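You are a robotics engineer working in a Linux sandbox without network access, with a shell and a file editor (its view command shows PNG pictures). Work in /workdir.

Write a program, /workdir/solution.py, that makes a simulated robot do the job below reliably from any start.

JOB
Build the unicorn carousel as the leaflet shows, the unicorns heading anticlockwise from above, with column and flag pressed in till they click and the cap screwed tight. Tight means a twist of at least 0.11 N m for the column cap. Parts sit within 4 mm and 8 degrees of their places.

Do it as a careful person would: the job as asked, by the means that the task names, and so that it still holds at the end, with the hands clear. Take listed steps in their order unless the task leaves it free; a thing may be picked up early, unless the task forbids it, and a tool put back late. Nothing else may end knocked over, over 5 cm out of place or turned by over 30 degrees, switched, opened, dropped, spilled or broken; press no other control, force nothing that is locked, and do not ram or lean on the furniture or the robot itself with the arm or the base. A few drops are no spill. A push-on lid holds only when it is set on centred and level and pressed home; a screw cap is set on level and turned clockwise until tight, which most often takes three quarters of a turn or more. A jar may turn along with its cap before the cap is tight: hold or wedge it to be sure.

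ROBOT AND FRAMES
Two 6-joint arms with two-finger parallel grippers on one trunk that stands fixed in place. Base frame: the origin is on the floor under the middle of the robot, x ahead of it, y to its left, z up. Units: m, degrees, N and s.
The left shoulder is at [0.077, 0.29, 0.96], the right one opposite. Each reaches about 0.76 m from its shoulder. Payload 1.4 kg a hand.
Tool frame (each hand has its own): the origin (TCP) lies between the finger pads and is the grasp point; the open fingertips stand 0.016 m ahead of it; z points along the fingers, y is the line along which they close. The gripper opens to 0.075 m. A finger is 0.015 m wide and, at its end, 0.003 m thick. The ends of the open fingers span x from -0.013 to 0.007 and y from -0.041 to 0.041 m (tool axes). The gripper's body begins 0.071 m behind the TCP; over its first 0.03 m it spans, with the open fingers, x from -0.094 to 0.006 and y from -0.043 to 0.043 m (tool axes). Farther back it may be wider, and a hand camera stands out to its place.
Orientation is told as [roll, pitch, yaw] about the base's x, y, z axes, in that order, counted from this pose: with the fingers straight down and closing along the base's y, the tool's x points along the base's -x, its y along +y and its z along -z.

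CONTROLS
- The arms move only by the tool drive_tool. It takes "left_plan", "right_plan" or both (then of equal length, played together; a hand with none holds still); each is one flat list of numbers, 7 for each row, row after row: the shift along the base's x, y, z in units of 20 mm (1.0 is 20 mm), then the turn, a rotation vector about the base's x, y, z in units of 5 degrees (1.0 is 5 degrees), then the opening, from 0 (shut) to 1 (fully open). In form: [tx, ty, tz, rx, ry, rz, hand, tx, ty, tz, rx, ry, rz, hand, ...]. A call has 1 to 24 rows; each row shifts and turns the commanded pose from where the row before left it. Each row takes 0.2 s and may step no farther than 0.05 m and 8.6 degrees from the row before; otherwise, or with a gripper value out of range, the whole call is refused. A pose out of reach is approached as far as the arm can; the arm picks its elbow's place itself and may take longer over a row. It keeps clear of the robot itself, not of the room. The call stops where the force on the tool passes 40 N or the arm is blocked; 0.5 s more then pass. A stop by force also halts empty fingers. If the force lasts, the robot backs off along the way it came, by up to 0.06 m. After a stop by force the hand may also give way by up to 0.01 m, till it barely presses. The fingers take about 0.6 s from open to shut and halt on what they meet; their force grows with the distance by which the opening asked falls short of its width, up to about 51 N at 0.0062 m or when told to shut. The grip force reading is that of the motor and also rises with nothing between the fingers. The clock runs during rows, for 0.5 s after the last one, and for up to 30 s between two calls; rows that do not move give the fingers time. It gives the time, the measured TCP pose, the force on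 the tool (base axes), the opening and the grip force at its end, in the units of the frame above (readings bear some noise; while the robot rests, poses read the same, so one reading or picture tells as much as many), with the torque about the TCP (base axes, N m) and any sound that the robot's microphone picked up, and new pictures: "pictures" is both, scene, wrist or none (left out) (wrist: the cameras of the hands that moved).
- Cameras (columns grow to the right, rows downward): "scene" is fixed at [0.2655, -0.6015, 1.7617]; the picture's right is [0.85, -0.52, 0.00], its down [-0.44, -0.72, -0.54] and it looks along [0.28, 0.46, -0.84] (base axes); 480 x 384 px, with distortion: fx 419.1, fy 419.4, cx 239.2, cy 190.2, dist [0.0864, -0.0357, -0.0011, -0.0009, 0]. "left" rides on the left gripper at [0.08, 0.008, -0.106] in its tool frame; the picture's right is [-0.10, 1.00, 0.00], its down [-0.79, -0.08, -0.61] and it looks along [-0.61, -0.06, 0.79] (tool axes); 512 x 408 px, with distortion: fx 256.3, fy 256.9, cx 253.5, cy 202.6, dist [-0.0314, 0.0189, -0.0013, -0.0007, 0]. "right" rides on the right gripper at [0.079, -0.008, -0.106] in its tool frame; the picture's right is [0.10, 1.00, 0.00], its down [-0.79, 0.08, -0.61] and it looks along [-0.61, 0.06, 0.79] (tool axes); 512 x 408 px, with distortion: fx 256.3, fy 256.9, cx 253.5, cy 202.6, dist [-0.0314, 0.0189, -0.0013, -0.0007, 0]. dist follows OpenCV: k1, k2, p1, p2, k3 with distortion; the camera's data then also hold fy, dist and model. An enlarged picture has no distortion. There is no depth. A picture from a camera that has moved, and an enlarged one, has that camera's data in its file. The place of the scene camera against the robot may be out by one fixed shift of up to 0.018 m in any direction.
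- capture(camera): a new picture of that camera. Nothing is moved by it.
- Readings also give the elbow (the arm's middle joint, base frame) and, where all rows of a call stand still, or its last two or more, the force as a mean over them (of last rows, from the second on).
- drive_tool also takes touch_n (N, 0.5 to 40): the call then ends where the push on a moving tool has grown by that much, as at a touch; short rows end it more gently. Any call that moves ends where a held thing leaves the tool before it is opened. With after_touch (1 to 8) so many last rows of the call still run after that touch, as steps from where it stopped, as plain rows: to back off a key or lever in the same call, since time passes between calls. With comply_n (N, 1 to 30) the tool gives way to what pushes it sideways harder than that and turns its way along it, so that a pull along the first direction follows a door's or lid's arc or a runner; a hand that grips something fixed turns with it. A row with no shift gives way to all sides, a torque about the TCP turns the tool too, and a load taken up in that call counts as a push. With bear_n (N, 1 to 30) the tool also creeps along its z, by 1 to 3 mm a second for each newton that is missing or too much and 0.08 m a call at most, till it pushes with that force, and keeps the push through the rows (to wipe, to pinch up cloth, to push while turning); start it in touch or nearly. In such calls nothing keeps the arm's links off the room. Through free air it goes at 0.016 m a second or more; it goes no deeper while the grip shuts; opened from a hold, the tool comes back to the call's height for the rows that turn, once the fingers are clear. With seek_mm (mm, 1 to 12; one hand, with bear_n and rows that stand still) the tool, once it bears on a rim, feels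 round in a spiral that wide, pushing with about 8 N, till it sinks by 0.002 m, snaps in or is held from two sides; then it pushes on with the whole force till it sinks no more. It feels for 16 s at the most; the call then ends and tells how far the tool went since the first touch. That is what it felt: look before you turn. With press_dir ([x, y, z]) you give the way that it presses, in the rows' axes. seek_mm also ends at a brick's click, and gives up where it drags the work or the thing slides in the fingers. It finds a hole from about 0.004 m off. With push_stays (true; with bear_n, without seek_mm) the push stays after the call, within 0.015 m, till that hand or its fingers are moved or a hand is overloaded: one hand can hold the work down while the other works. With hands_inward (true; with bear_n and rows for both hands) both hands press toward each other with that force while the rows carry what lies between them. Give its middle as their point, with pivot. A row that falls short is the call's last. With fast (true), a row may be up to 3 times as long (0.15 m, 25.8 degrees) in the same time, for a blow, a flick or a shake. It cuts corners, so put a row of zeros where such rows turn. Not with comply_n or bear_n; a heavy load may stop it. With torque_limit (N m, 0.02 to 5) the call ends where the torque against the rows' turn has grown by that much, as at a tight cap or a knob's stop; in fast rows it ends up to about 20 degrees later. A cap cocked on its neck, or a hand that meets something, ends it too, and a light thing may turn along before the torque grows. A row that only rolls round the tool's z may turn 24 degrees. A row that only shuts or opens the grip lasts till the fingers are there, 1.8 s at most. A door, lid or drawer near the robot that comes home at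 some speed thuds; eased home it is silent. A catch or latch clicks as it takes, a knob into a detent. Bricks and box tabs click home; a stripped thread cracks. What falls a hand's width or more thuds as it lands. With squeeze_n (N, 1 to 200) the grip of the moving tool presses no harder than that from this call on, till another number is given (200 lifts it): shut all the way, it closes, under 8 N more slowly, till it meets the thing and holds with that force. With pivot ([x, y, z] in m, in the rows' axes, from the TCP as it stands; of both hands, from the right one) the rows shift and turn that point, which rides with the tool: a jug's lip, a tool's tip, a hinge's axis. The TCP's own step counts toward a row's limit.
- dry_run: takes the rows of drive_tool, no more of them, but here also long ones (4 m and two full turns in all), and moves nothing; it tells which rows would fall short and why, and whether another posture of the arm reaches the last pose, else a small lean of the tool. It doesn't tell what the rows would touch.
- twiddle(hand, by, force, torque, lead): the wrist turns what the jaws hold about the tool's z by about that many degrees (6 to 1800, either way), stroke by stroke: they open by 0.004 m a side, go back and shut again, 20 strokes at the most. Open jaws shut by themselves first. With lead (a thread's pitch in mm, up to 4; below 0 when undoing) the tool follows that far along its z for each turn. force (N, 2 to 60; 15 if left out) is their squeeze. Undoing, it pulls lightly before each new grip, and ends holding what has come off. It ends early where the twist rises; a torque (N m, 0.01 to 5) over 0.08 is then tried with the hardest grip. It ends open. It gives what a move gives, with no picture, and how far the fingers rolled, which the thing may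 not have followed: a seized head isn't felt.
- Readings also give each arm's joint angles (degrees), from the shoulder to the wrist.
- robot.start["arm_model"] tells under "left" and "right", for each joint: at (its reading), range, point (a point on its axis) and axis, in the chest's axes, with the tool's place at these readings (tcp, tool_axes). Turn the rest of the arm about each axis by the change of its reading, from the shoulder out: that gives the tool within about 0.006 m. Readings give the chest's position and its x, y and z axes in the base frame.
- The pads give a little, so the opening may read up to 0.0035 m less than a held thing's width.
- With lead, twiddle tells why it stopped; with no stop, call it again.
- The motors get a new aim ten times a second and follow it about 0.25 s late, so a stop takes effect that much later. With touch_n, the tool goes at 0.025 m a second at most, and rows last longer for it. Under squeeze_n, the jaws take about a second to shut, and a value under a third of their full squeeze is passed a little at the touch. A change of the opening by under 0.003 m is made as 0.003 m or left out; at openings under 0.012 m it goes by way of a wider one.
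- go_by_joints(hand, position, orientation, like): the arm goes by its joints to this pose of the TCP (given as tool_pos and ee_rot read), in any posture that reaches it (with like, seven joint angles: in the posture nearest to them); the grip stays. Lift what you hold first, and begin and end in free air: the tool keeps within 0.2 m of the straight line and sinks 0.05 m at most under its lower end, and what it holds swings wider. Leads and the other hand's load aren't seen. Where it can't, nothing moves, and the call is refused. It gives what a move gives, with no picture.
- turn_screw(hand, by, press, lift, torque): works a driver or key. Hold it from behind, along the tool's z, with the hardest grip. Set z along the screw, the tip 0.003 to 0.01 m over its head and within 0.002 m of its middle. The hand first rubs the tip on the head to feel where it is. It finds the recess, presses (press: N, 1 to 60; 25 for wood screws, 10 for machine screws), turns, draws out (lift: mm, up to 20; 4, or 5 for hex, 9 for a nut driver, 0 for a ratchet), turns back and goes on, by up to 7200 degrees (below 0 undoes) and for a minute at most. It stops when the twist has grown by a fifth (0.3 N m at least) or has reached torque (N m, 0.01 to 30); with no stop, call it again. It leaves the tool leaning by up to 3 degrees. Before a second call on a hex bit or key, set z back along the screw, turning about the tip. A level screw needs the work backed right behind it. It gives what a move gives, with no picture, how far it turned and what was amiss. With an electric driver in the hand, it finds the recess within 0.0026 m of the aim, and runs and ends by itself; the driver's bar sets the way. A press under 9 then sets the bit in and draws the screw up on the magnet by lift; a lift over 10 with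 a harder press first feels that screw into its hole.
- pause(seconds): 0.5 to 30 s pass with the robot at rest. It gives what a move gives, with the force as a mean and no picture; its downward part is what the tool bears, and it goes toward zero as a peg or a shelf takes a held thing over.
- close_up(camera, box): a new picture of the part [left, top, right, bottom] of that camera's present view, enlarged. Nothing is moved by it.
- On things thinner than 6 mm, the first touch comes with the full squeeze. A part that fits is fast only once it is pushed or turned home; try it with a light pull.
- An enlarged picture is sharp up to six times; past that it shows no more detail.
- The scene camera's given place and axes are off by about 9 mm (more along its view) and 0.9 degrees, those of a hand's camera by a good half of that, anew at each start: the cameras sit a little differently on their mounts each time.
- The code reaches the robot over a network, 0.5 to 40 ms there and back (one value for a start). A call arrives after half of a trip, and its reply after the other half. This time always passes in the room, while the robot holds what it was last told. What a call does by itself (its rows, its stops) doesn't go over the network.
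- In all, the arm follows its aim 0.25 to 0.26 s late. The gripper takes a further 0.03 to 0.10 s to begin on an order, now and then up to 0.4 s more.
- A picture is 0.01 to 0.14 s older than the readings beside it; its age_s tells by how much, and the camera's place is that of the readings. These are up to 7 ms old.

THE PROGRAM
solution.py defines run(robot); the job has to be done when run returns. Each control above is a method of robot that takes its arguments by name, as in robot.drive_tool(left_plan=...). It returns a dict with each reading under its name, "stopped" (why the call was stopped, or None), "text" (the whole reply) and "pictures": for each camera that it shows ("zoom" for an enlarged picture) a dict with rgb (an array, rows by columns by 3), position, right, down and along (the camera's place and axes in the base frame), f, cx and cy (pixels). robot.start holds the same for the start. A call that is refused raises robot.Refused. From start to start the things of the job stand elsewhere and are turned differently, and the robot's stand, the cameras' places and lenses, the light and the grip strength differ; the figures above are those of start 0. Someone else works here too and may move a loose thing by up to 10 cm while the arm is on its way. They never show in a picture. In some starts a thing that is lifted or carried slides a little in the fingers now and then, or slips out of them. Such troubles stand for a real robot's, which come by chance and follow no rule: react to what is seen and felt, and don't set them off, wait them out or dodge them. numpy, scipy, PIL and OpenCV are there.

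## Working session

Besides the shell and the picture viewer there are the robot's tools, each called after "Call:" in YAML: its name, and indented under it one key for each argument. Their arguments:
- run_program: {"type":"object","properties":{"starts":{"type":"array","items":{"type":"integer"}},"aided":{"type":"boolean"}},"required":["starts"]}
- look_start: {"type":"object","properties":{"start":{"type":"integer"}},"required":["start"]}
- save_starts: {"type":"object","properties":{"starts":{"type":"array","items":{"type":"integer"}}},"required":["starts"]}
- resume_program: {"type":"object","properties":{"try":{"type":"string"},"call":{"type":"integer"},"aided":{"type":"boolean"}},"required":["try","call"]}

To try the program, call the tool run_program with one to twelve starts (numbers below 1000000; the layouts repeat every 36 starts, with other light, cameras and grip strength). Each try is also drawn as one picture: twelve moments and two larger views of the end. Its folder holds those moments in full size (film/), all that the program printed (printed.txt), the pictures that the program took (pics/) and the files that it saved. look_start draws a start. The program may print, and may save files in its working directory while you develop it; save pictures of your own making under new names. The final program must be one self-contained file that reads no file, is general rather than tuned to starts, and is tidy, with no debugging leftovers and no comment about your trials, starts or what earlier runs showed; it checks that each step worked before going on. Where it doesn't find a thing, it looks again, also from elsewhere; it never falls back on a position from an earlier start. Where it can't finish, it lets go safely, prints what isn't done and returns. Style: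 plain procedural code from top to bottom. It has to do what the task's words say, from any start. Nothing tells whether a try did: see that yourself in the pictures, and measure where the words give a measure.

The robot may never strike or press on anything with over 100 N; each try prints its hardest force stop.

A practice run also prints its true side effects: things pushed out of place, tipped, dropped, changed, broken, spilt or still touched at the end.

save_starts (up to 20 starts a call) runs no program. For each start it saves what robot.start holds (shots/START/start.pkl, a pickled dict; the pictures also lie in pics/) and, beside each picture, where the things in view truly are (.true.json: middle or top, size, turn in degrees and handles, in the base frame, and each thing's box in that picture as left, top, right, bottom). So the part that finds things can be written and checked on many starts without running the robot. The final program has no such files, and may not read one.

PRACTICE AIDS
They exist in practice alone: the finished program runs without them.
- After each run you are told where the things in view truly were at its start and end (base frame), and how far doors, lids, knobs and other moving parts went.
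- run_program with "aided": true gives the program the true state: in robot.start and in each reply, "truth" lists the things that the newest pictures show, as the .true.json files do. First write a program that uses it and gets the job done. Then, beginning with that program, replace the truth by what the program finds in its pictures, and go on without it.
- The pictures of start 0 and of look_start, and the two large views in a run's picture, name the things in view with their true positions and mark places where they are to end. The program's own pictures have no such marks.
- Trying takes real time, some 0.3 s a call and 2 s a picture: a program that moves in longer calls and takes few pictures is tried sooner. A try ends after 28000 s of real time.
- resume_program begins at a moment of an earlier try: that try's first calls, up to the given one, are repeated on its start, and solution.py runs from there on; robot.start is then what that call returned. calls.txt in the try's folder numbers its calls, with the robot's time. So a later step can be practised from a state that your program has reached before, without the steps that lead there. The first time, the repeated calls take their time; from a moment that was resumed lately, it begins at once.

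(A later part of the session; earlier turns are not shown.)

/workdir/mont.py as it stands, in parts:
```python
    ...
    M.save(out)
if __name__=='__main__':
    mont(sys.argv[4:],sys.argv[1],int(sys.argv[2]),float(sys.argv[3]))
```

Call:
run_program:
  starts: [0]

```text
start 0: the program ran to its end; ended at 59 s after 79 calls; force stops 0; side effects: none; picture: runs/003_start0/film.png
truly, at the start (base frame, m): carousel base middle [0.592, -0.027, 0.763], turned -73.0 degrees; bearing disc middle [0.679, -0.226, 0.754], turned -39.0 degrees; carousel deck middle [0.736, -0.44, 0.764], turned -144.0 degrees; carousel pole middle [0.544, -0.281, 0.811], turned -89.0 degrees; long straw middle [0.427, -0.12, 0.76], turned -94.0 degrees; foam unicorn middle [0.502, 0.33, 0.779], turned -175.0 degrees; carousel pole middle [0.545, -0.331, 0.811], turned -89.0 degrees; short straw middle [0.4, -0.39, 0.749], turned -148.0 degrees; foam unicorn middle [0.507, 0.28, 0.779], turned -175.0 degrees; carousel pole middle [0.546, -0.381, 0.811], turned -89.0 degrees; long straw middle [0.564, -0.197, 0.745], turned -1.0 degrees; foam unicorn middle [0.511, 0.23, 0.779], turned -175.0 degrees; carousel pole middle [0.547, -0.431, 0.811], turned -89.0 degrees; short straw middle [0.572, -0.488, 0.758], turned -89.0 degrees; foam unicorn middle [0.516, 0.18, 0.779], turned -175.0 degrees; striped canopy middle [0.682, 0.376, 0.775], turned -94.0 degrees
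truly, at the end (base frame, m): carousel base middle [0.592, -0.027, 0.763], turned -73.0 degrees; bearing disc middle [0.679, -0.226, 0.754], turned -39.0 degrees; carousel deck middle [0.736, -0.44, 0.764], turned -144.0 degrees; carousel pole middle [0.544, -0.281, 0.811], turned -89.0 degrees; long straw middle [0.427, -0.12, 0.76], turned -94.0 degrees; foam unicorn middle [0.502, 0.33, 0.779], turned -175.0 degrees; carousel pole middle [0.545, -0.331, 0.811], turned -89.0 degrees; short straw middle [0.4, -0.39, 0.749], turned -148.0 degrees; foam unicorn middle [0.507, 0.28, 0.779], turned -175.0 degrees; carousel pole middle [0.546, -0.381, 0.811], turned -89.0 degrees; long straw middle [0.564, -0.197, 0.745], turned -1.0 degrees; foam unicorn middle [0.511, 0.23, 0.779], turned -175.0 degrees; carousel pole middle [0.547, -0.431, 0.811], turned -89.0 degrees; short straw middle [0.572, -0.488, 0.758], turned -89.0 degrees; foam unicorn middle [0.516, 0.18, 0.779], turned -175.0 degrees; striped canopy middle [0.682, 0.376, 0.775], turned -94.0 degrees
[-1.3, 1.6, -2.0] None dt 0.21
[0. 0. 1.] -> 48.1 [0.4185, -0.3019, 0.9906] [0.3, 0.4, -0.7] [-0.5, 31.0, 0.0, 62.7, 86.7, 89.7, 0.3] [-1.1, 0.5, -2.9] None dt 0.26
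[0. 0. 1.] -> 48.8 [0.4187, -0.3019, 0.991] [0.3, 0.3, -0.7] [-0.5, 31.0, 0.0, 62.6, 86.7, 89.7, 0.3] [-3.1, 0.5, -2.9] None dt 0.17
[0. 0. 1.] -> 49.5 [0.419, -0.3019, 0.9911] [0.3, 0.3, -0.7] [-0.5, 31.0, 0.0, 62.6, 86.8, 89.7, 0.3] [-1.3, 0.5, -3.2] None dt 0.17
[0. 0. 1.] -> 50.3 [0.419, -0.302, 0.9912] [0.3, 0.3, -0.7] [-0.5, 31.0, 0.0, 62.5, 86.8, 89.7, 0.3] [-2.2, 1.6, -2.9] None dt 0.18
[ 0.  0. -1.] -> 51.0 [0.4191, -0.3019, 0.9912] [0.3, 0.2, -0.7] [-0.5, 31.0, 0.0, 62.5, 86.7, 89.7, 0.3] [-2.4, 0.1, -2.5] None dt 0.18
[ 0.  0. -1.] -> 51.7 [0.4192, -0.302, 0.9913] [0.3, 0.2, -0.7] [-0.5, 31.0, 0.0, 62.5, 86.7, 89.7, 0.3] [1.6, -0.5, -2.4] None dt 0.17
[ 0.  0. -1.] -> 52.4 [0.4193, -0.3019, 0.9913] [0.3, 0.2, -0.7] [-0.5, 31.0, 0.0, 62.5, 86.7, 89.7, 0.3] [0.4, 0.2, -1.4] None dt 0.18
[ 0.  0. -1.] -> 53.1 [0.4195, -0.3018, 0.9914] [0.3, 0.1, -0.7] [-0.4, 31.0, 0.0, 62.5, 86.7, 89.7, 0.3] [3.4, -0.1, 1.1] None dt 0.25
[ 0.  0. -1.] -> 53.9 [0.4197, -0.3018, 0.9913] [0.3, 0.1, -0.7] [-0.4, 31.0, 0.0, 62.5, 86.6, 89.7, 0.3] [4.3, 0.9, 1.9] None dt 0.17
[ 0.  0. -1.] -> 54.6 [0.4194, -0.302, 0.9909] [0.3, 0.2, -0.7] [-0.5, 31.0, 0.0, 62.6, 86.6, 89.7, 0.3] [7.0, 0.4, 1.3] None dt 0.17
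[ 0.  0. -1.] -> 55.3 [0.4192, -0.3021, 0.9905] [0.3, 0.2, -0.7] [-0.5, 30.9, 0.0, 62.7, 86.6, 89.7, 0.3] [6.5, -0.6, 2.4] None dt 0.18
[ 0.  0. -1.] -> 56.1 [0.4177, -0.3018, 0.9888] [0.3, 0.6, -0.7] [-0.5, 30.9, 0.0, 63.2, 86.5, 89.7, 0.3] [7.6, 0.5, 1.8] None dt 0.19
[ 0.  0. -1.] -> 56.9 [0.4169, -0.3021, 0.9875] [0.3, 0.6, -0.8] [-0.5, 30.6, 0.0, 64.0, 86.0, 89.7, 0.3] [7.8, 1.0, 2.1] None dt 0.18
[ 0.  0. -1.] -> 57.6 [0.4169, -0.3016, 0.9865] [0.3, 0.7, -0.7] [-0.5, 30.6, 0.0, 64.3, 85.8, 89.7, 0.3] [6.6, 0.4, 2.1] None dt 0.17
[ 0.  0. -1.] -> 58.3 [0.4163, -0.3021, 0.9841] [0.3, 0.8, -0.8] [-0.5, 30.5, 0.0, 65.0, 85.3, 89.7, 0.3] [7.5, 0.3, 2.6] None dt 0.26
[ 0.  0. -1.] -> 59.0 [0.417, -0.302, 0.9838] [0.3, 0.6, -0.8] [-0.5, 30.5, 0.0, 65.0, 85.1, 89.7, 0.3] [8.2, 0.1, 2.4] None dt 0.17
right hand would fall short: row 1 (row 1: joint 4 at its end (1 is at the shoulder); short by 0.178 m and 0.0 degrees; no clear posture reaches the last pose from here)
cap 0.5306787490844727 dict_keys(['stopped', 'text', 'taken', 'pictures'])
cu 0.37197351455688477 5.11 times; it has an f, cx and cy of its own
```

```bash
cd /workdir; cat $(ls -d runs/* | tail -1)/printed.txt | cut -c1-220
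```

```text
/workdir/runs/003_start0 2 ['Refused', 'start']
[0 0 0] -> 1.2 [0.2661, -0.4586, 0.995] [0.1, 0.4, -0.5] [-32.4, 5.7, 0.0, 95.3, 79.4, 90.1, -31.8] [-0.3, -0.6, 0.2] None dt 0.27
clock: 1.2
left_tool_pos: [0.3027, 0.135, 0.9614]
left_ee_rot: [-0.8, 0.2, -0.6]
left_force: [-1.2, 0.4, -0.1]
left_mean force: [0.04, 0.04, 0.06]
left_moment: [-0.01, -0.03, 0.01]
left_grip_width: 0.075
left_gripper_force: 0.0
left_joint angles: [29.6, 12.7, 0.0, 94.7, 72.4, 89.2, 29.0]
left_elbow: [0.1281, 0.2609, 1.218]
right_tool_pos: [0.2661, -0.4586, 0.995]
right_ee_rot: [0.1, 0.4, -0.5]
right_force: [-0.3, -0.6, 0.2]
right_mean force: [0.33, -0.08, 0.11]
right_moment: [0.01, -0.02, -0.01]
right_grip_width: 0.075
right_gripper_force: 0.0
right_joint angles: [-32.4, 5.7, 0.0, 95.3, 79.4, 90.1, -31.8]
right_elbow: [0.099, -0.325, 1.2228]
right joints allow a turn about the tool's z of: [160.0, -80.0]
chest position: [-0.0, -0.0, 0.9598]
chest axes: [[1.0, 0.0, 0.0], [0.0, 1.0, 0.0], [0.0, 0.0, 1.0]]
dict_keys(['stopped', 'text', 'clock', 'left_tool_pos', 'left_ee_rot', 'left_force', 'left_mean force', 'left_moment', 'left_grip_width', 'left_gripper_force', 'left_joint angles', 'left_elbow', 'right_tool_pos', 'right_
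[160 160   0] -> 3.4 [0.4225, -0.3075, 0.9946] [0.3, -0.9, 0.4] [-1.1, 30.9, 0.0, 61.7, 86.6, 89.7, -1.5] [-7.0, 0.0, -4.0] None dt 0.47
[0 0 0] -> 4.1 [0.4234, -0.3068, 0.9955] [0.3, -1.1, -0.2] [-1.1, 30.9, 0.0, 61.4, 86.6, 89.7, -0.9] [-8.4, -0.2, -4.5] None dt 0.18
[0 0 0] -> 6.6 [0.4237, -0.3067, 0.9956] [0.3, -1.1, -0.2] [-1.1, 30.9, 0.0, 61.3, 86.6, 89.7, -0.9] [-6.7, 0.0, -4.0] None dt 0.49
[1. 0. 0.] -> 7.3 [0.4237, -0.3066, 0.9956] [0.3, -1.1, -0.2] [-1.1, 31.0, 0.0, 61.3, 86.6, 89.7, -0.9] [-7.5, -0.9, -3.5] None dt 0.34
[1. 0. 0.] -> 8.0 [0.4239, -0.3066, 0.9953] [0.3, -1.1, -0.2] [-1.1, 31.0, 0.0, 61.3, 86.6, 89.7, -0.8] [-7.6, -0.7, -4.4] None dt 0.19
[1. 0. 0.] -> 8.8 [0.424, -0.3065, 0.9952] [0.3, -1.1, -0.3] [-1.1, 31.1, 0.0, 61.2, 86.6, 89.7, -0.8] [-9.2, -0.9, -3.5] None dt 0.19
[1. 0. 0.] -> 9.5 [0.4258, -0.3063, 0.9947] [0.3, -1.2, -0.3] [-1.1, 31.4, 0.0, 60.8, 86.6, 89.7, -0.8] [-8.7, 0.4, -3.8] None dt 0.18
[1. 0. 0.] -> 10.3 [0.4279, -0.3063, 0.9955] [0.3, -1.6, -0.4] [-1.0, 31.7, 0.0, 60.2, 86.6, 89.7, -0.6] [-4.4, 0.0, -1.7] None dt 0.21
[1. 0. 0.] -> 11.0 [0.4281, -0.3061, 0.9954] [0.3, -1.6, -0.6] [-1.0, 31.6, 0.0, 60.2, 86.5, 89.7, -0.4] [-4.5, -0.2, -1.5] None dt 0.18
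[1. 0. 0.] -> 11.8 [0.4281, -0.3061, 0.9954] [0.3, -1.6, -0.6] [-1.0, 31.7, 0.0, 60.2, 86.5, 89.7, -0.4] [-4.4, -0.4, -1.4] None dt 0.19
[1. 0. 0.] -> 12.5 [0.4281, -0.3061, 0.9943] [0.3, -1.5, -0.6] [-1.0, 31.8, 0.0, 60.2, 86.5, 89.7, -0.4] [-7.6, -0.8, -3.9] None dt 0.28
[1. 0. 0.] -> 13.2 [0.4295, -0.3059, 0.9947] [0.3, -1.6, -0.6] [-1.0, 32.0, 0.0, 59.9, 86.5, 89.7, -0.4] [-8.1, -0.2, -4.6] None dt 0.18
[1. 0. 0.] -> 13.9 [0.4295, -0.3058, 0.9948] [0.3, -1.6, -0.6] [-1.0, 32.0, 0.0, 59.8, 86.5, 89.7, -0.4] [-8.5, -0.9, -3.6] None dt 0.18
[1. 0. 0.] -> 14.6 [0.4296, -0.3058, 0.9948] [0.3, -1.6, -0.6] [-1.0, 32.0, 0.0, 59.8, 86.5, 89.7, -0.4] [-7.9, -0.8, -4.5] None dt 0.17
[1. 0. 0.] -> 15.3 [0.4298, -0.3058, 0.9946] [0.2, -1.7, -0.6] [-1.0, 32.0, 0.0, 59.8, 86.5, 89.7, -0.4] [-7.6, -1.2, -4.5] None dt 0.18
[-1.  0.  0.] -> 16.1 [0.4299, -0.3057, 0.9946] [0.2, -1.7, -0.5] [-1.0, 32.1, 0.0, 59.8, 86.5, 89.7, -0.4] [-5.8, -0.7, -2.3] None dt 0.17
[-1.  0.  0.] -> 16.8 [0.43, -0.3058, 0.9946] [0.2, -1.7, -0.5] [-1.0, 32.1, 0.0, 59.7, 86.5, 89.7, -0.4] [-3.8, -0.2, -2.3] None dt 0.17
[-1.  0.  0.] -> 17.5 [0.4303, -0.306, 0.9945] [0.2, -1.7, -0.5] [-1.0, 32.1, 0.0, 59.7, 86.5, 89.7, -0.4] [-1.6, -0.7, -0.5] None dt 0.48
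[-1.  0.  0.] -> 18.2 [0.4306, -0.306, 0.9945] [0.2, -1.8, -0.5] [-1.0, 32.1, 0.0, 59.7, 86.5, 89.7, -0.4] [3.9, -0.1, 2.7] None dt 0.17
[-1.  0.  0.] -> 19.0 [0.4293, -0.3055, 0.9933] [0.2, -1.4, -0.5] [-0.9, 32.1, 0.0, 60.0, 86.5, 89.7, -0.4] [3.3, -0.4, 2.6] None dt 0.18
[-1.  0.  0.] -> 19.7 [0.4272, -0.3055, 0.9911] [0.2, -0.8, -0.5] [-0.9, 32.1, 0.0, 60.6, 86.5, 89.7, -0.4] [5.2, 0.2, 2.8] None dt 0.17
[-1.  0.  0.] -> 20.4 [0.4262, -0.3056, 0.9901] [0.3, -0.5, -0.5] [-0.9, 32.1, 0.0, 60.9, 86.5, 89.7, -0.4] [4.6, -0.3, 2.7] None dt 0.17
[-1.  0.  0.] -> 21.1 [0.4253, -0.3052, 0.989] [0.3, -0.2, -0.5] [-0.9, 32.1, 0.0, 61.2, 86.5, 89.7, -0.4] [5.9, 0.7, 2.4] None dt 0.18
[-1.  0.  0.] -> 21.8 [0.4219, -0.3053, 0.9857] [0.3, 0.7, -0.5] [-0.9, 32.1, 0.0, 62.1, 86.5, 89.7, -0.4] [7.2, -0.4, 2.7] None dt 0.17
[-1.  0.  0.] -> 22.6 [0.4214, -0.3052, 0.9856] [0.3, 0.8, -0.5] [-0.9, 32.0, 0.0, 62.3, 86.5, 89.7, -0.4] [7.3, 0.0, 2.7] None dt 0.27
[-1.  0.  0.] -> 23.3 [0.4203, -0.305, 0.9857] [0.3, 0.9, -0.5] [-0.9, 31.8, 0.0, 62.6, 86.5, 89.7, -0.4] [8.2, -0.4, 2.6] None dt 0.19
[-1.  0.  0.] -> 24.0 [0.4182, -0.3052, 0.9861] [0.3, 1.0, -0.5] [-0.9, 31.4, 0.0, 63.2, 86.4, 89.7, -0.4] [8.0, -0.8, 2.9] None dt 0.19
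[0. 1. 0.] -> 24.7 [0.418, -0.305, 0.9855] [0.3, 1.0, -0.5] [-0.9, 31.4, 0.0, 63.4, 86.3, 89.7, -0.4] [7.2, -0.2, 2.6] None dt 0.18
[0. 1. 0.] -> 25.4 [0.4179, -0.3044, 0.9858] [0.3, 1.0, -0.4] [-0.8, 31.2, 0.0, 63.5, 86.2, 89.7, -0.4] [8.4, -2.0, 3.2] None dt 0.19
[0. 1. 0.] -> 26.2 [0.4179, -0.3043, 0.9858] [0.3, 1.0, -0.4] [-0.8, 31.2, 0.0, 63.5, 86.2, 89.7, -0.4] [8.1, -0.1, 3.3] None dt 0.19
[0. 1. 0.] -> 27.0 [0.4179, -0.3033, 0.9856] [0.3, 1.0, -0.3] [-0.6, 31.2, 0.0, 63.6, 86.2, 89.7, -0.3] [5.9, -1.4, 1.4] None dt 0.22
[0. 1. 0.] -> 27.7 [0.4181, -0.3027, 0.9857] [0.3, 0.9, -0.3] [-0.5, 31.2, 0.0, 63.6, 86.2, 89.7, -0.2] [7.2, -0.6, 2.6] None dt 0.28
[0. 1. 0.] -> 28.4 [0.418, -0.302, 0.986] [0.3, 0.9, -0.4] [-0.4, 31.2, 0.0, 63.6, 86.2, 89.7, -0.1] [7.8, -0.5, 3.1] None dt 0.20
[0. 1. 0.] -> 29.1 [0.4178, -0.3001, 0.9859] [0.3, 0.9, -0.3] [-0.2, 31.2, 0.0, 63.6, 86.2, 89.7, 0.1] [5.2, -2.2, 2.0] None dt 0.19
[0. 1. 0.] -> 29.9 [0.4177, -0.2992, 0.9858] [0.3, 1.0, -0.3] [0.0, 31.2, 0.0, 63.6, 86.2, 89.7, 0.3] [4.0, -1.3, 1.1] None dt 0.19
[0. 1. 0.] -> 30.6 [0.4177, -0.2983, 0.9856] [0.3, 1.0, -0.3] [0.1, 31.2, 0.0, 63.6, 86.2, 89.7, 0.4] [4.1, -1.8, 1.1] None dt 0.19
[0. 1. 0.] -> 31.3 [0.4177, -0.2971, 0.9858] [0.3, 1.0, -0.3] [0.2, 31.2, 0.0, 63.6, 86.2, 89.7, 0.6] [4.1, -0.5, 1.5] None dt 0.19
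[0. 1. 0.] -> 32.0 [0.4174, -0.2955, 0.9857] [0.3, 1.0, -0.3] [0.5, 31.2, 0.0, 63.6, 86.2, 89.7, 0.8] [2.4, -1.7, 0.5] None dt 0.20
[0. 1. 0.] -> 32.8 [0.4177, -0.2944, 0.9859] [0.3, 0.9, -0.3] [0.7, 31.2, 0.0, 63.6, 86.2, 89.7, 1.0] [5.2, -0.3, 0.7] None dt 0.28
[ 0. -1.  0.] -> 33.5 [0.4176, -0.2943, 0.9859] [0.3, 1.0, -0.3] [0.7, 31.1, 0.0, 63.6, 86.2, 89.7, 1.0] [3.7, -0.6, 0.7] None dt 0.19
[ 0. -1.  0.] -> 34.2 [0.4176, -0.2944, 0.9859] [0.3, 0.9, -0.3] [0.7, 31.1, 0.0, 63.6, 86.2, 89.7, 1.0] [6.5, -0.4, 0.9] None dt 0.18
[ 0. -1.  0.] -> 34.9 [0.4175, -0.2946, 0.9859] [0.3, 1.0, -0.4] [0.6, 31.1, 0.0, 63.6, 86.2, 89.7, 1.0] [3.5, -0.3, -0.1] None dt 0.17
[ 0. -1.  0.] -> 35.6 [0.4174, -0.2952, 0.9858] [0.3, 1.0, -0.5] [0.5, 31.1, 0.0, 63.6, 86.2, 89.7, 1.0] [2.7, -0.3, 0.6] None dt 0.18
[ 0. -1.  0.] -> 36.4 [0.4174, -0.2953, 0.9859] [0.3, 0.9, -0.5] [0.5, 31.1, 0.0, 63.6, 86.2, 89.7, 1.0] [4.8, 0.7, 1.6] None dt 0.18
[ 0. -1.  0.] -> 37.1 [0.4177, -0.2961, 0.986] [0.3, 0.9, -0.6] [0.4, 31.1, 0.0, 63.6, 86.2, 89.7, 0.9] [4.5, 0.1, 0.7] None dt 0.19
[ 0. -1.  0.] -> 37.8 [0.4177, -0.2964, 0.986] [0.3, 0.9, -0.6] [0.3, 31.1, 0.0, 63.6, 86.2, 89.7, 0.9] [4.5, 0.5, 0.8] None dt 0.26
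[ 0. -1.  0.] -> 38.5 [0.4177, -0.2965, 0.9861] [0.3, 0.9, -0.6] [0.3, 31.1, 0.0, 63.6, 86.2, 89.7, 0.9] [5.1, 0.2, 1.4] None dt 0.19
[ 0. -1.  0.] -> 39.2 [0.4174, -0.2968, 0.9862] [0.3, 0.9, -0.6] [0.2, 31.1, 0.0, 63.7, 86.2, 89.7, 0.9] [4.6, 1.4, 1.3] None dt 0.18
[ 0. -1.  0.] -> 40.0 [0.4174, -0.299, 0.9861] [0.3, 0.9, -0.8] [-0.1, 31.1, 0.0, 63.7, 86.2, 89.7, 0.7] [3.9, 1.3, 1.1] None dt 0.18
[ 0. -1.  0.] -> 40.7 [0.4174, -0.2992, 0.9861] [0.3, 0.9, -0.7] [-0.1, 31.1, 0.0, 63.7, 86.2, 89.7, 0.6] [3.8, 0.7, -0.1] None dt 0.17
[ 0. -1.  0.] -> 41.4 [0.4174, -0.3002, 0.9861] [0.3, 0.9, -0.7] [-0.2, 31.1, 0.0, 63.7, 86.2, 89.7, 0.5] [3.1, -0.2, 0.3] None dt 0.18
[0. 0. 1.] -> 42.1 [0.4174, -0.3004, 0.9862] [0.3, 0.9, -0.7] [-0.2, 31.1, 0.0, 63.7, 86.2, 89.7, 0.4] [3.1, 0.9, -0.3] None dt 0.18
[0. 0. 1.] -> 42.9 [0.4171, -0.3004, 0.9863] [0.3, 1.0, -0.7] [-0.3, 31.0, 0.0, 63.7, 86.3, 89.7, 0.4] [-0.1, 0.8, -0.9] None dt 0.26
[0. 0. 1.] -> 43.6 [0.417, -0.3005, 0.9864] [0.3, 1.0, -0.7] [-0.3, 31.0, 0.0, 63.7, 86.3, 89.7, 0.4] [0.2, 1.2, -1.1] None dt 0.18
[0. 0. 1.] -> 44.3 [0.4164, -0.3014, 0.9872] [0.3, 1.1, -0.7] [-0.4, 31.0, 0.0, 63.6, 86.5, 89.7, 0.3] [-2.0, 1.1, -3.1] None dt 0.19
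[0. 0. 1.] -> 45.0 [0.417, -0.3014, 0.9886] [0.3, 0.9, -0.7] [-0.4, 31.0, 0.0, 63.2, 86.7, 89.7, 0.3] [-1.9, 1.7, -3.4] None dt 0.18
[0. 0. 1.] -> 45.7 [0.4179, -0.3017, 0.9898] [0.3, 0.6, -0.7] [-0.4, 31.0, 0.0, 62.9, 86.7, 89.7, 0.3] [-3.1, 1.3, -4.2] None dt 0.20
[0. 0. 1.] -> 46.5 [0.418, -0.3017, 0.99] [0.3, 0.6, -0.7] [-0.4, 31.0, 0.0, 62.9, 86.7, 89.7, 0.3] [-2.1, 1.1, -3.0] None dt 0.18
[0. 0. 1.] -> 47.4 [0.4184, -0.3018, 0.9905] [0.3, 0.4, -0.7] [-0.4, 31.0, 0.0, 62.7, 86.7, 89.7, 0.3] [-1.3, 1.6, -2.0] None dt 0.21
[0. 0. 1.] -> 48.1 [0.4185, -0.3019, 0.9906] [0.3, 0.4, -0.7] [-0.5, 31.0, 0.0, 62.7, 86.7, 89.7, 0.3] [-1.1, 0.5, -2.9] None dt 0.26
[0. 0. 1.] -> 48.8 [0.4187, -0.3019, 0.991] [0.3, 0.3, -0.7] [-0.5, 31.0, 0.0, 62.6, 86.7, 89.7, 0.3] [-3.1, 0.5, -2.9] None dt 0.17
[0. 0. 1.] -> 49.5 [0.419, -0.3019, 0.9911] [0.3, 0.3, -0.7] [-0.5, 31.0, 0.0, 62.6, 86.8, 89.7, 0.3] [-1.3, 0.5, -3.2] None dt 0.17
[0. 0. 1.] -> 50.3 [0.419, -0.302, 0.9912] [0.3, 0.3, -0.7] [-0.5, 31.0, 0.0, 62.5, 86.8, 89.7, 0.3] [-2.2, 1.6, -2.9] None dt 0.18
[ 0.  0. -1.] -> 51.0 [0.4191, -0.3019, 0.9912] [0.3, 0.2, -0.7] [-0.5, 31.0, 0.0, 62.5, 86.7, 89.7, 0.3] [-2.4, 0.1, -2.5] None dt 0.18
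[ 0.  0. -1.] -> 51.7 [0.4192, -0.302, 0.9913] [0.3, 0.2, -0.7] [-0.5, 31.0, 0.0, 62.5, 86.7, 89.7, 0.3] [1.6, -0.5, -2.4] None dt 0.17
[ 0.  0. -1.] -> 52.4 [0.4193, -0.3019, 0.9913] [0.3, 0.2, -0.7] [-0.5, 31.0, 0.0, 62.5, 86.7, 89.7, 0.3] [0.4, 0.2, -1.4] None dt 0.18
[ 0.  0. -1.] -> 53.1 [0.4195, -0.3018, 0.9914] [0.3, 0.1, -0.7] [-0.4, 31.0, 0.0, 62.5, 86.7, 89.7, 0.3] [3.4, -0.1, 1.1] None dt 0.25
[ 0.  0. -1.] -> 53.9 [0.4197, -0.3018, 0.9913] [0.3, 0.1, -0.7] [-0.4, 31.0, 0.0, 62.5, 86.6, 89.7, 0.3] [4.3, 0.9, 1.9] None dt 0.17
[ 0.  0. -1.] -> 54.6 [0.4194, -0.302, 0.9909] [0.3, 0.2, -0.7] [-0.5, 31.0, 0.0, 62.6, 86.6, 89.7, 0.3] [7.0, 0.4, 1.3] None dt 0.17
[ 0.  0. -1.] -> 55.3 [0.4192, -0.3021, 0.9905] [0.3, 0.2, -0.7] [-0.5, 30.9, 0.0, 62.7, 86.6, 89.7, 0.3] [6.5, -0.6, 2.4] None dt 0.18
[ 0.  0. -1.] -> 56.1 [0.4177, -0.3018, 0.9888] [0.3, 0.6, -0.7] [-0.5, 30.9, 0.0, 63.2, 86.5, 89.7, 0.3] [7.6, 0.5, 1.8] None dt 0.19
[ 0.  0. -1.] -> 56.9 [0.4169, -0.3021, 0.9875] [0.3, 0.6, -0.8] [-0.5, 30.6, 0.0, 64.0, 86.0, 89.7, 0.3] [7.8, 1.0, 2.1] None dt 0.18
[ 0.  0. -1.] -> 57.6 [0.4169, -0.3016, 0.9865] [0.3, 0.7, -0.7] [-0.5, 30.6, 0.0, 64.3, 85.8, 89.7, 0.3] [6.6, 0.4, 2.1] None dt 0.17
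[ 0.  0. -1.] -> 58.3 [0.4163, -0.3021, 0.9841] [0.3, 0.8, -0.8] [-0.5, 30.5, 0.0, 65.0, 85.3, 89.7, 0.3] [7.5, 0.3, 2.6] None dt 0.26
[ 0.  0. -1.] -> 59.0 [0.417, -0.302, 0.9838] [0.3, 0.6, -0.8] [-0.5, 30.5, 0.0, 65.0, 85.1, 89.7, 0.3] [8.2, 0.1, 2.4] None dt 0.17
right hand would fall short: row 1 (row 1: joint 4 at its end (1 is at the shoulder); short by 0.178 m and 0.0 degrees; no clear posture reaches the last pose from here)
cap 0.5306787490844727 dict_keys(['stopped', 'text', 'taken', 'pictures'])
cu 0.37197351455688477 5.11 times; it has an f, cx and cy of its own
```

```bash
cd /workdir && mkdir -p dev && cat > dev/kin.py <<'EOF'
import numpy as np, pickle, time
from scipy.spatial.transform import Rotation as Rot
np.set_printoptions(precision=4,suppress=True,linewidth=170)
RAD=np.pi/180
DOWN=np.diag([-1.,1,-1])
def rx(a): c,s=np.cos(a),np.sin(a); return np.array([[1,0,0],[0,c,-s],[0,s,c]])
def ry(a): c,s=np.cos(a),np.sin(a); return np.array([[c,0,s],[0,1,0],[-s,0,c]])
def rz(a): c,s=np.cos(a),np.sin(a); return np.array([[c,-s,0],[s,c,0],[0,0,1]])
def rv(v): return Rot.from_rotvec(v).as_matrix()
def vr(R): return Rot.from_matrix(R).as_rotvec()
def pose(R,p):
    T=np.eye(4);T[:3,:3]=R;T[:3,3]=p;return T
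def inv(T): return pose(T[:3,:3].T,-T[:3,:3].T@T[:3,3])
def unit(v): v=np.asarray(v,float); return v/np.linalg.norm(v)
SG={'left':1,'right':-1}
FORE=np.hypot(.06,.245); FA=np.arctan2(.06,.245)
LO=np.array([-148,-88,2,-88,-88,-118])*RAD; HI=np.array([148,118,175,88,88,118])*RAD
def frames(side,q):
    T=pose(rz(q[0]),[.06,.3*SG[side],.96]);out=[T]
    for R,p in ((ry(q[1]),[.02,0,0]),(ry(q[2]),[0,0,.264]),(ry(q[3]),[-.06,0,.245]),(rx(q[4]),[0,0,.074]),(rz(q[5]),[0,0,0]),(np.eye(3),[.044,0,.1663])):
        T=T@pose(R,p);out.append(T)
    return out
def fk(side,q): return frames(side,q)[-1]
def ik(side,T):
    R=T[:3,:3];w=T[:3,3]-R@[.044,0,.1663]-[.06,.3*SG[side],.96]
    a=np.arctan2(w[1],w[0]);M=rz(-a)@R
    e=np.arcsin(np.clip(-M[1,2],-1,1));th=np.arctan2(M[0,2],M[2,2]);f=np.arctan2(M[1,0],M[1,1])
    if th<-np.pi/2: th+=2*np.pi
    u=np.hypot(w[0],w[1])-.02-.074*np.sin(th);v=w[2]-.074*np.cos(th);d=np.hypot(u,v)
    c=(d*d-.264**2-FORE**2)/(2*.264*FORE)
    if abs(c)>1: return None
    el=np.arccos(c);b=np.arctan2(u,v)-np.arctan2(FORE*np.sin(el),.264+FORE*c)
    return np.array([a,b,el+FA,th-b-el-FA,e,f])
def ok(q,m=1): return q is not None and (q>LO+m*RAD).all() and (q<HI-m*RAD).all()
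def read_pose(r,side):
    return pose(Rot.from_euler('xyz',r[side+'_ee_rot'],degrees=True).as_matrix()@DOWN,r[side+'_tool_pos'])
def read_q(r,side):
    j=np.array(r[side+'_joint angles']);s=-SG[side]
    return np.array([s*j[0],j[1],j[3],j[4],s*(j[5]-90),s*j[6]])*RAD
def cam_pose(p): return pose(np.c_[p['right'],p['down'],p['along']],p['position'])
def jac(side,q):
    F=frames(side,q);p=F[-1][:3,3];J=np.zeros((6,6))
    for i,k in enumerate((2,1,1,1,0,2)):
        a=F[i][:3,k];J[:3,i]=np.cross(a,p-F[i][:3,3]);J[3:,i]=a
    return J
def tool_R(yaw,tilt,roll=0):
    # tilt: fingers lean outward along heading yaw
    return rz(yaw*RAD)@ry(-tilt*RAD)@DOWN@rz(roll*RAD)
class Bot:
    def __init__(s,robot):
        s.robot=robot;s.r=robot.start
        s.cmd={k:read_pose(s.r,k) for k in SG};s.g={k:1. for k in SG}
        s.log=[]
        s.mount={k:inv(s.cmd[k])@cam_pose(s.r['pictures'][k]) for k in SG if k in s.r.get('pictures',{})}
    def T(s,side): return read_pose(s.r,side)
    def rows(s,side,Ts,g=None,**k):
        if g is not None: s.g[side]=g
        for i in range(0,len(Ts),24):
            plan=[]
            for T in Ts[i:i+24]:
                c=s.cmd[side]
                plan+=list((T[:3,3]-c[:3,3])/.02)+list(vr(T[:3,:3]@c[:3,:3].T)/RAD/5)+[s.g[side]]
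                s.cmd[side]=T
            s.r=s.robot.drive_tool(**{side+'_plan':[float(x) for x in plan]},**k)
            if s.r['stopped']:
                print('STOP',s.r['stopped']);s.cmd[side]=s.T(side);break
        return s.r
    def line(s,side,T,step=.03,ang=7,**k):
        c=s.cmd[side];d=T[:3,3]-c[:3,3];w=vr(T[:3,:3]@c[:3,:3].T)
        n=max(1,int(np.ceil(max(np.linalg.norm(d)/step,np.linalg.norm(w)/RAD/ang))))
        return s.rows(side,[pose(rv(w*t)@c[:3,:3],c[:3,3]+d*t) for t in np.arange(1,n+1)/n],**k)
    def joints(s,side,q,**k):
        q0=ik(side,s.cmd[side]);n=1
        while True:
            Ts=[fk(side,q0+(q-q0)*t) for t in np.arange(n+1)/n]
            if all(np.linalg.norm(a[:3,3]-b[:3,3])<.04 and np.linalg.norm(vr(a[:3,:3]@b[:3,:3].T))<8*RAD for a,b in zip(Ts,Ts[1:])):break
            n+=1
        return s.rows(side,Ts[1:],**k)
    def grip(s,side,g,**k): return s.rows(side,[s.cmd[side]],g=g,**k)
    def shot(s,cam,box=None,tag=''):
        r=s.robot.capture(camera=cam) if box is None else s.robot.close_up(camera=cam,box=[float(b) for b in box])
        p=dict(list(r['pictures'].values())[0]);p['tag']=tag;p['cam']=cam;p['reading']={k:v for k,v in s.r.items() if k not in('pictures','text')}
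        s.log.append(p);return p
    def save(s): pickle.dump(s.log,open('log.pkl','wb'))
def project(p,X,T=None):
    T=cam_pose(p) if T is None else T
    c=(np.atleast_2d(X)-T[:3,3])@T[:3,:3];x=c[:,0]/c[:,2];y=c[:,1]/c[:,2]
    if 'dist' in p:
        k1,k2,p1,p2,k3=p['dist'];r=x*x+y*y;f=1+k1*r+k2*r*r
        x,y=x*f+2*p1*x*y+p2*(r+2*x*x),y*f+p1*(r+2*y*y)+2*p2*x*y
    return np.c_[p['cx']+p['f']*x,p['cy']+p.get('fy',p['f'])*y]
EOF
cat > solution.py <<'EOF'
import sys; sys.path.insert(0,'/workdir/dev')
from kin import *
def run(robot):
    B=Bot(robot)
    print(B.mount)
    for s in SG: print(s, ik(s,B.cmd[s])/RAD, read_q(B.r,s)/RAD)
    def view(side,tgt,dist,tilt,tag,boxes,dyaw=0):
        # target seen 20 deg toward the camera's free side
        best=None
        base=np.array([.06,.3*SG[side]])
        yaw=np.arctan2(tgt[1]-base[1],tgt[0]-base[0])/RAD+dyaw
        R=tool_R(yaw,tilt)
        C=pose(R,[0,0,0])@B.mount[side]
        d=C[:3,:3]@unit([0,-.35,1])
        p=np.array(tgt)-d*dist-C[:3,3]
        q=ik(side,pose(R,p))
        print(tag,p,None if q is None else q/RAD)
        if not ok(q) : print('unreachable'); return
        B.joints(side,q)
        P=B.shot(side,tag=tag)
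        u=project(P,tgt)[0]
        for w in boxes: B.shot(side,[u[0]-w/2,u[1]-w*.4,u[0]+w/2,u[1]+w*.4],tag)
    view('right',[.45,-.1,.76],.3,0,'col',[200])
    view('right',[.45,-.1,.76],.3,25,'col',[200])
    view('right',[.592,-.027,.76],.26,25,'base',[170])
    view('right',[.679,-.226,.76],.24,30,'disc',[90])
    view('right',[.736,-.44,.76],.27,35,'deck',[190])
    view('right',[.546,-.381,.81],.3,45,'poles',[200])
    view('right',[.45,-.381,.95],.25,45,'up',[])
    view('left',[.51,.23,.78],.25,10,'uni',[150])
    view('left',[.58,.15,.76],.24,25,'flag',[100])
    view('left',[.682,.376,.78],.27,35,'canopy',[190])
    view('left',[.52,.38,.76],.24,10,'crown',[100])
    view('left',[.42,.12,.76],.22,10,'cap',[100])
    B.save()
EOF
```

```text
(no output)
```

Call:
run_program:
  starts: [0]

```text
start 0: the program ran to its end; ended at 22 s after 35 calls; force stops 0; side effects: none; picture: runs/004_start0/film.png
truly, at the start (base frame, m): carousel base middle [0.592, -0.027, 0.763], turned -73.0 degrees; bearing disc middle [0.679, -0.226, 0.754], turned -39.0 degrees; carousel deck middle [0.736, -0.44, 0.764], turned -144.0 degrees; carousel pole middle [0.544, -0.281, 0.811], turned -89.0 degrees; long straw middle [0.427, -0.12, 0.76], turned -94.0 degrees; foam unicorn middle [0.502, 0.33, 0.779], turned -175.0 degrees; carousel pole middle [0.545, -0.331, 0.811], turned -89.0 degrees; short straw middle [0.4, -0.39, 0.749], turned -148.0 degrees; foam unicorn middle [0.507, 0.28, 0.779], turned -175.0 degrees; carousel pole middle [0.546, -0.381, 0.811], turned -89.0 degrees; long straw middle [0.564, -0.197, 0.745], turned -1.0 degrees; foam unicorn middle [0.511, 0.23, 0.779], turned -175.0 degrees; carousel pole middle [0.547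, -0.431, 0.811], turned -89.0 degrees; short straw middle [0.572, -0.488, 0.758], turned -89.0 degrees; foam unicorn middle [0.516, 0.18, 0.779], turned -175.0 degrees; striped canopy middle [0.682, 0.376, 0.775], turned -94.0 degrees
truly, at the end (base frame, m): carousel base middle [0.592, -0.027, 0.763], turned -73.0 degrees; bearing disc middle [0.679, -0.226, 0.754], turned -39.0 degrees; carousel deck middle [0.736, -0.44, 0.764], turned -144.0 degrees; carousel pole middle [0.544, -0.281, 0.811], turned -89.0 degrees; long straw middle [0.427, -0.12, 0.76], turned -94.0 degrees; carousel pole middle [0.545, -0.331, 0.811], turned -89.0 degrees; short straw middle [0.4, -0.39, 0.749], turned -148.0 degrees; foam unicorn middle [0.507, 0.28, 0.779], turned -175.0 degrees; carousel pole middle [0.546, -0.381, 0.811], turned -89.0 degrees; long straw middle [0.564, -0.197, 0.745], turned -1.0 degrees; foam unicorn middle [0.511, 0.23, 0.779], turned -175.0 degrees; carousel pole middle [0.547, -0.431, 0.811], turned -89.0 degrees; short straw middle [0.572, -0.488, 0.758], turned -89.0 degrees; foam unicorn middle [0.516, 0.18, 0.779], turned -175.0 degrees; striped canopy middle [0.682, 0.376, 0.775], turned -94.0 degrees; striped column middle [0.447, -0.142, 0.761], turned -43.0 degrees
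{'left': array([[-0.0975, -0.787 , -0.6092,  0.0795],
       [ 0.9952, -0.0782, -0.0582,  0.0083],
       [-0.0018, -0.612 ,  0.7909, -0.1067],
       [ 0.    ,  0.    ,  0.    ,  1.    ]]), 'right': array([[ 0.0986, -0.7875, -0.6084,  0.0799],
       [ 0.9951,  0.0768,  0.0618, -0.0077],
       [-0.002 , -0.6115,  0.7913, -0.1064],
       [ 0.    ,  0.    ,  0.    ,  1.    ]])}
left [-29.5751  12.7652  94.6201  72.402    0.7967 -28.978 ] [-29.6  12.7  94.7  72.4   0.7 -29. ]
right [-32.4123   5.6666  95.3044  79.4216   0.1259 -31.8115] [-32.4   5.7  95.3  79.4   0.1 -31.8]
col [ 0.4382 -0.1085  0.9383] [26.8854 49.2396 43.9594 86.801  -0.     -0.2643]
col [ 0.3724 -0.1422  0.9155] [ 26.7627   5.6847 114.3765  34.9393  -0.1636  -0.3508]
base [ 0.5382 -0.0556  0.8864] [27.0702 50.3139 54.7577 49.9285 -0.0401 -0.0859]
disc [ 0.6226 -0.2329  0.8673] [ 6.7977 53.7864 54.1841 42.0295 -0.0098 -0.0169]
deck [ 0.6476 -0.4229  0.8799] [-11.8243  59.0479  43.3042  42.6479  -0.071   -0.1013]
poles [ 0.4113 -0.3607  0.9259] [ -9.9203  -7.8749 133.6526   9.2232  -0.3239  -0.3239]
up [ 0.3602 -0.3629  1.0435] [-11.8652 -22.4968 116.9956  40.5013  -0.0934  -0.0934]
uni [0.4882 0.2324 0.9086] [-8.9701 38.2023 68.8795 62.9182 -0.0223 -0.1264]
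flag [0.5339 0.1619 0.8712] [-16.2509  39.0482  77.8688  38.0831  -0.0677  -0.1451]
canopy [0.5925 0.3646 0.8992] [ 6.9157 39.0143 74.7633 31.2224 -0.029  -0.0414]
crown [0.5033 0.3758 0.8798] [ 9.706  43.1921 67.0381 59.7698 -0.0277 -0.1573]
cap [0.4123 0.1218 0.8622] [-26.8278  31.2477  90.8225  47.9299  -0.0456  -0.2587]
```

```bash
cd /workdir && cat > dev/show.py <<'EOF'
import sys,pickle,numpy as np,cv2
def grid(ims,out,cols=3,scale=1,rot=False,labels=None):
    ims=[cv2.resize(np.ascontiguousarray(i[::-1,::-1] if rot else i),None,fx=scale,fy=scale,interpolation=cv2.INTER_CUBIC if scale>1 else cv2.INTER_AREA) for i in ims]
    h=max(i.shape[0] for i in ims);w=max(i.shape[1] for i in ims);rows=(len(ims)+cols-1)//cols
    M=np.zeros((rows*h,cols*w,3),np.uint8)
    for k,i in enumerate(ims):
        if labels: cv2.putText(i,str(labels[k]),(4,16),0,.55,(255,255,0),1,cv2.LINE_AA)
        M[k//cols*h:k//cols*h+i.shape[0],k%cols*w:k%cols*w+i.shape[1]]=i
    cv2.imwrite(out,M[:,:,::-1])
if __name__=='__main__':
    L=pickle.load(open(sys.argv[1],'rb'));idx=eval(sys.argv[2])
    grid([L[i]['rgb'] for i in idx],'/tmp/a.png',int(sys.argv[3]),float(sys.argv[4]),rot=len(sys.argv)>5,labels=[f"{i} {L[i]['tag']}" for i in idx])
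EOF
python3 dev/show.py runs/004_start0/log.pkl "[0,1,3,5,7,9,11,14,16,18,20,22]" 4 0.95 rot
```

```text
(no output)
```

View /tmp/a.png

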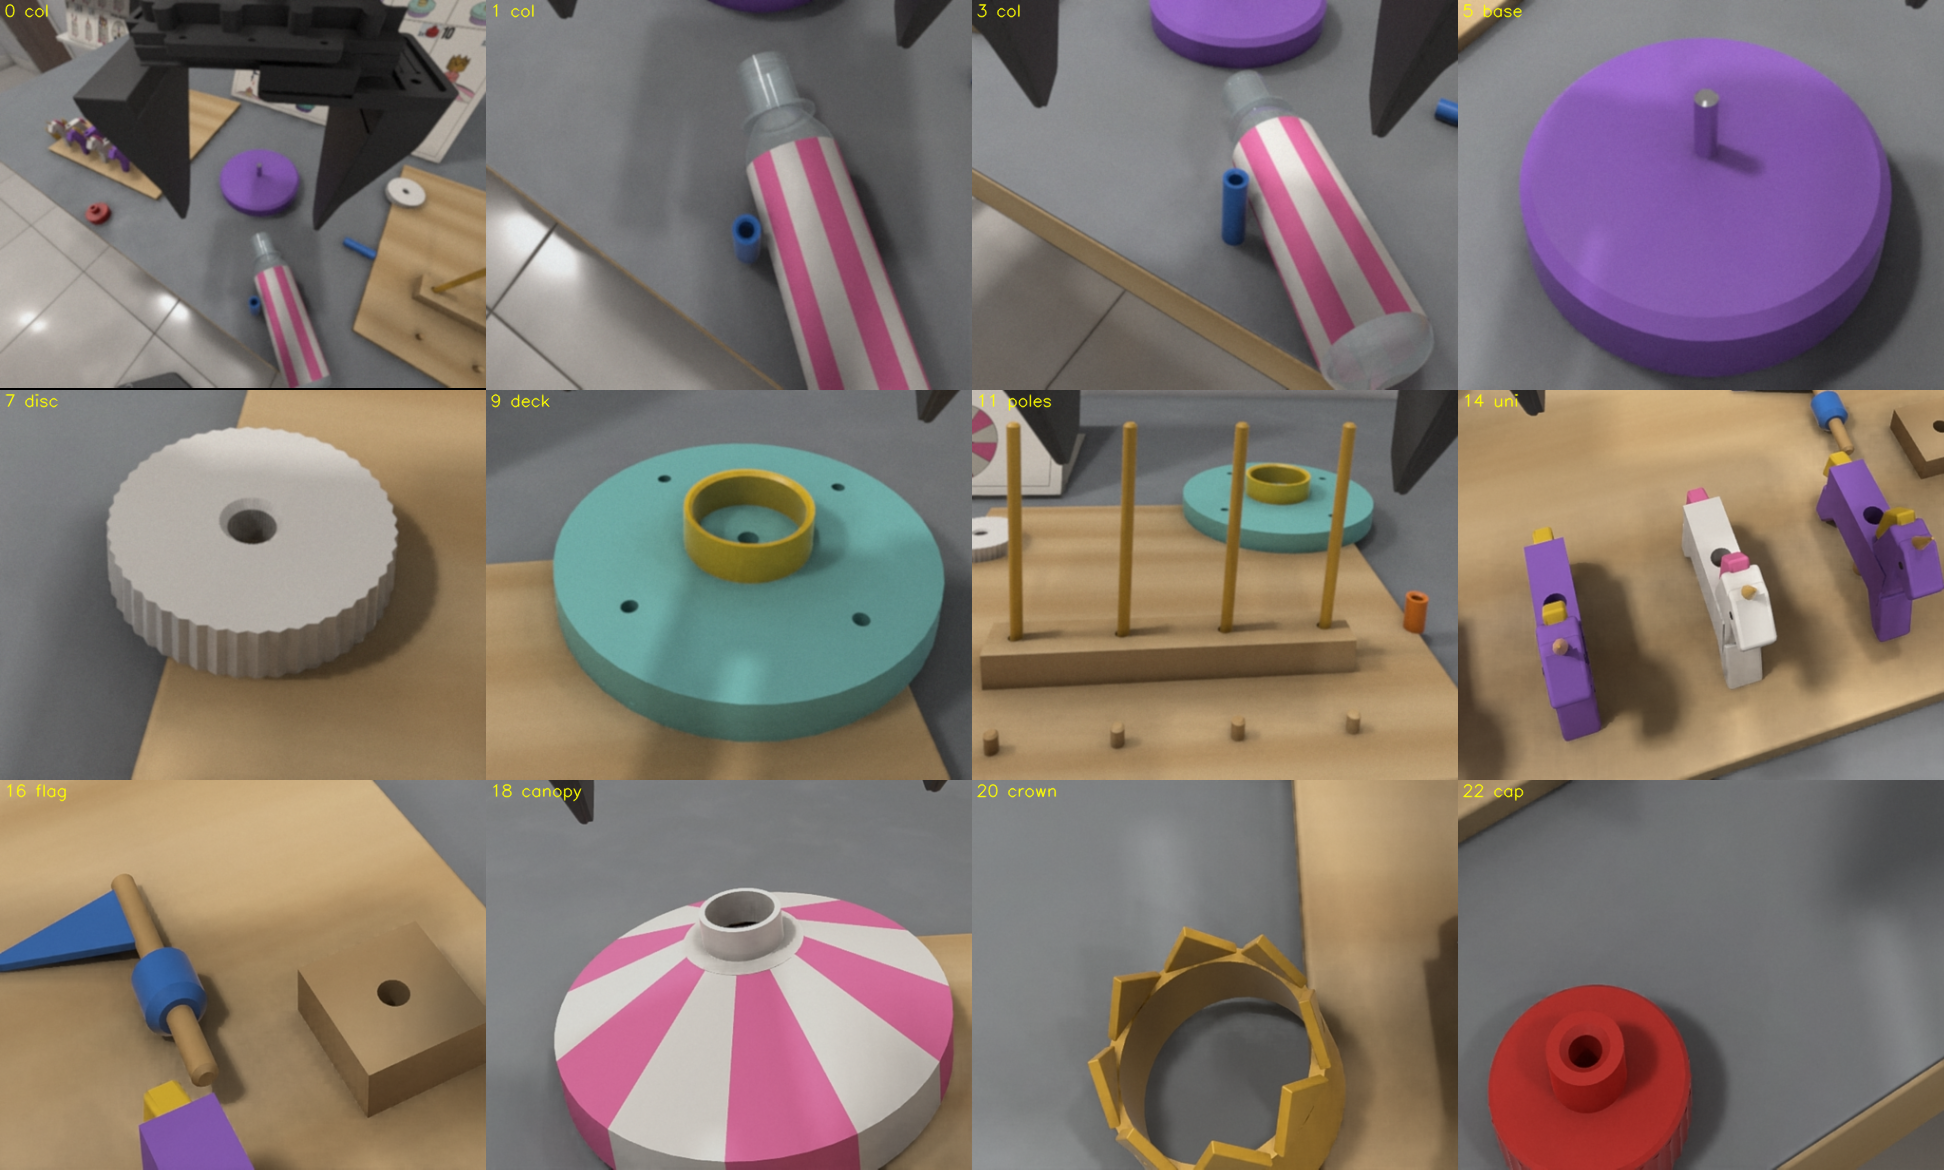

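```bash
cd /workdir && cat > solution.py <<'EOF'
import sys; sys.path.insert(0,'/workdir/dev')
from kin import *
def run(robot):
    B=Bot(robot);s='right';rng=np.random.default_rng(0)
    T0=pose(tool_R(25,30),[.42,-.15,.95])
    B.joints(s,ik(s,T0))
    D=np.array([.5,.7,.8,.5,.5,.6])*RAD
    def qr(): return ik(s,B.T(s))
    def trial(name,amps):
        E=[];Q=[]
        for i in range(8):
            T=pose(rv(rng.normal(0,.03,3))@T0[:3,:3],T0[:3,3]+rng.normal(0,.012,3));q=ik(s,T)
            B.line(s,T)
            if len(amps): B.rows(s,[fk(s,q+D*a) for a in amps]+[T])
            E.append((B.T(s)[:3,3]-T[:3,3])*1e3);Q.append((qr()-q)/RAD)
        print(name,'mean',np.round(np.mean(E,0),2),'sd',np.round(np.std(E,0),2),'| q mean',np.round(np.mean(Q,0),2),'sd',np.round(np.std(Q,0),2))
    trial('none',[])
    alt=lambda a:[x*(-1)**i for i,x in enumerate(a)]
    trial('2->0.3 x12',alt(np.linspace(2,.3,12)))
    trial('3->0.3 x22',alt(np.linspace(3,.3,22)))
    trial('4->0.5 x22',alt(np.linspace(4,.5,22)))
    trial('2.5->0.3 x11 dbl',np.repeat(alt(np.linspace(2.5,.3,11)),2))
    trial('1.8->0.6 x11 dbl',np.repeat(alt(np.linspace(1.8,.6,11)),2))
    # per joint ramps
    q0=ik(s,T0);data=[]
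    B.line(s,T0)
    for t in list(np.arange(0,2.01,.125))+list(np.arange(2,-2.01,-.125))+list(np.arange(-2,.01,.125)):
        B.rows(s,[fk(s,q0+t*RAD)])
        data.append(np.r_[t,(qr()-q0)/RAD,jac(s,q0).T@np.r_[B.r[s+'_force'],B.r[s+'_moment']]])
    np.save('ramp.npy',data)
EOF
```

```text
(no output)
```

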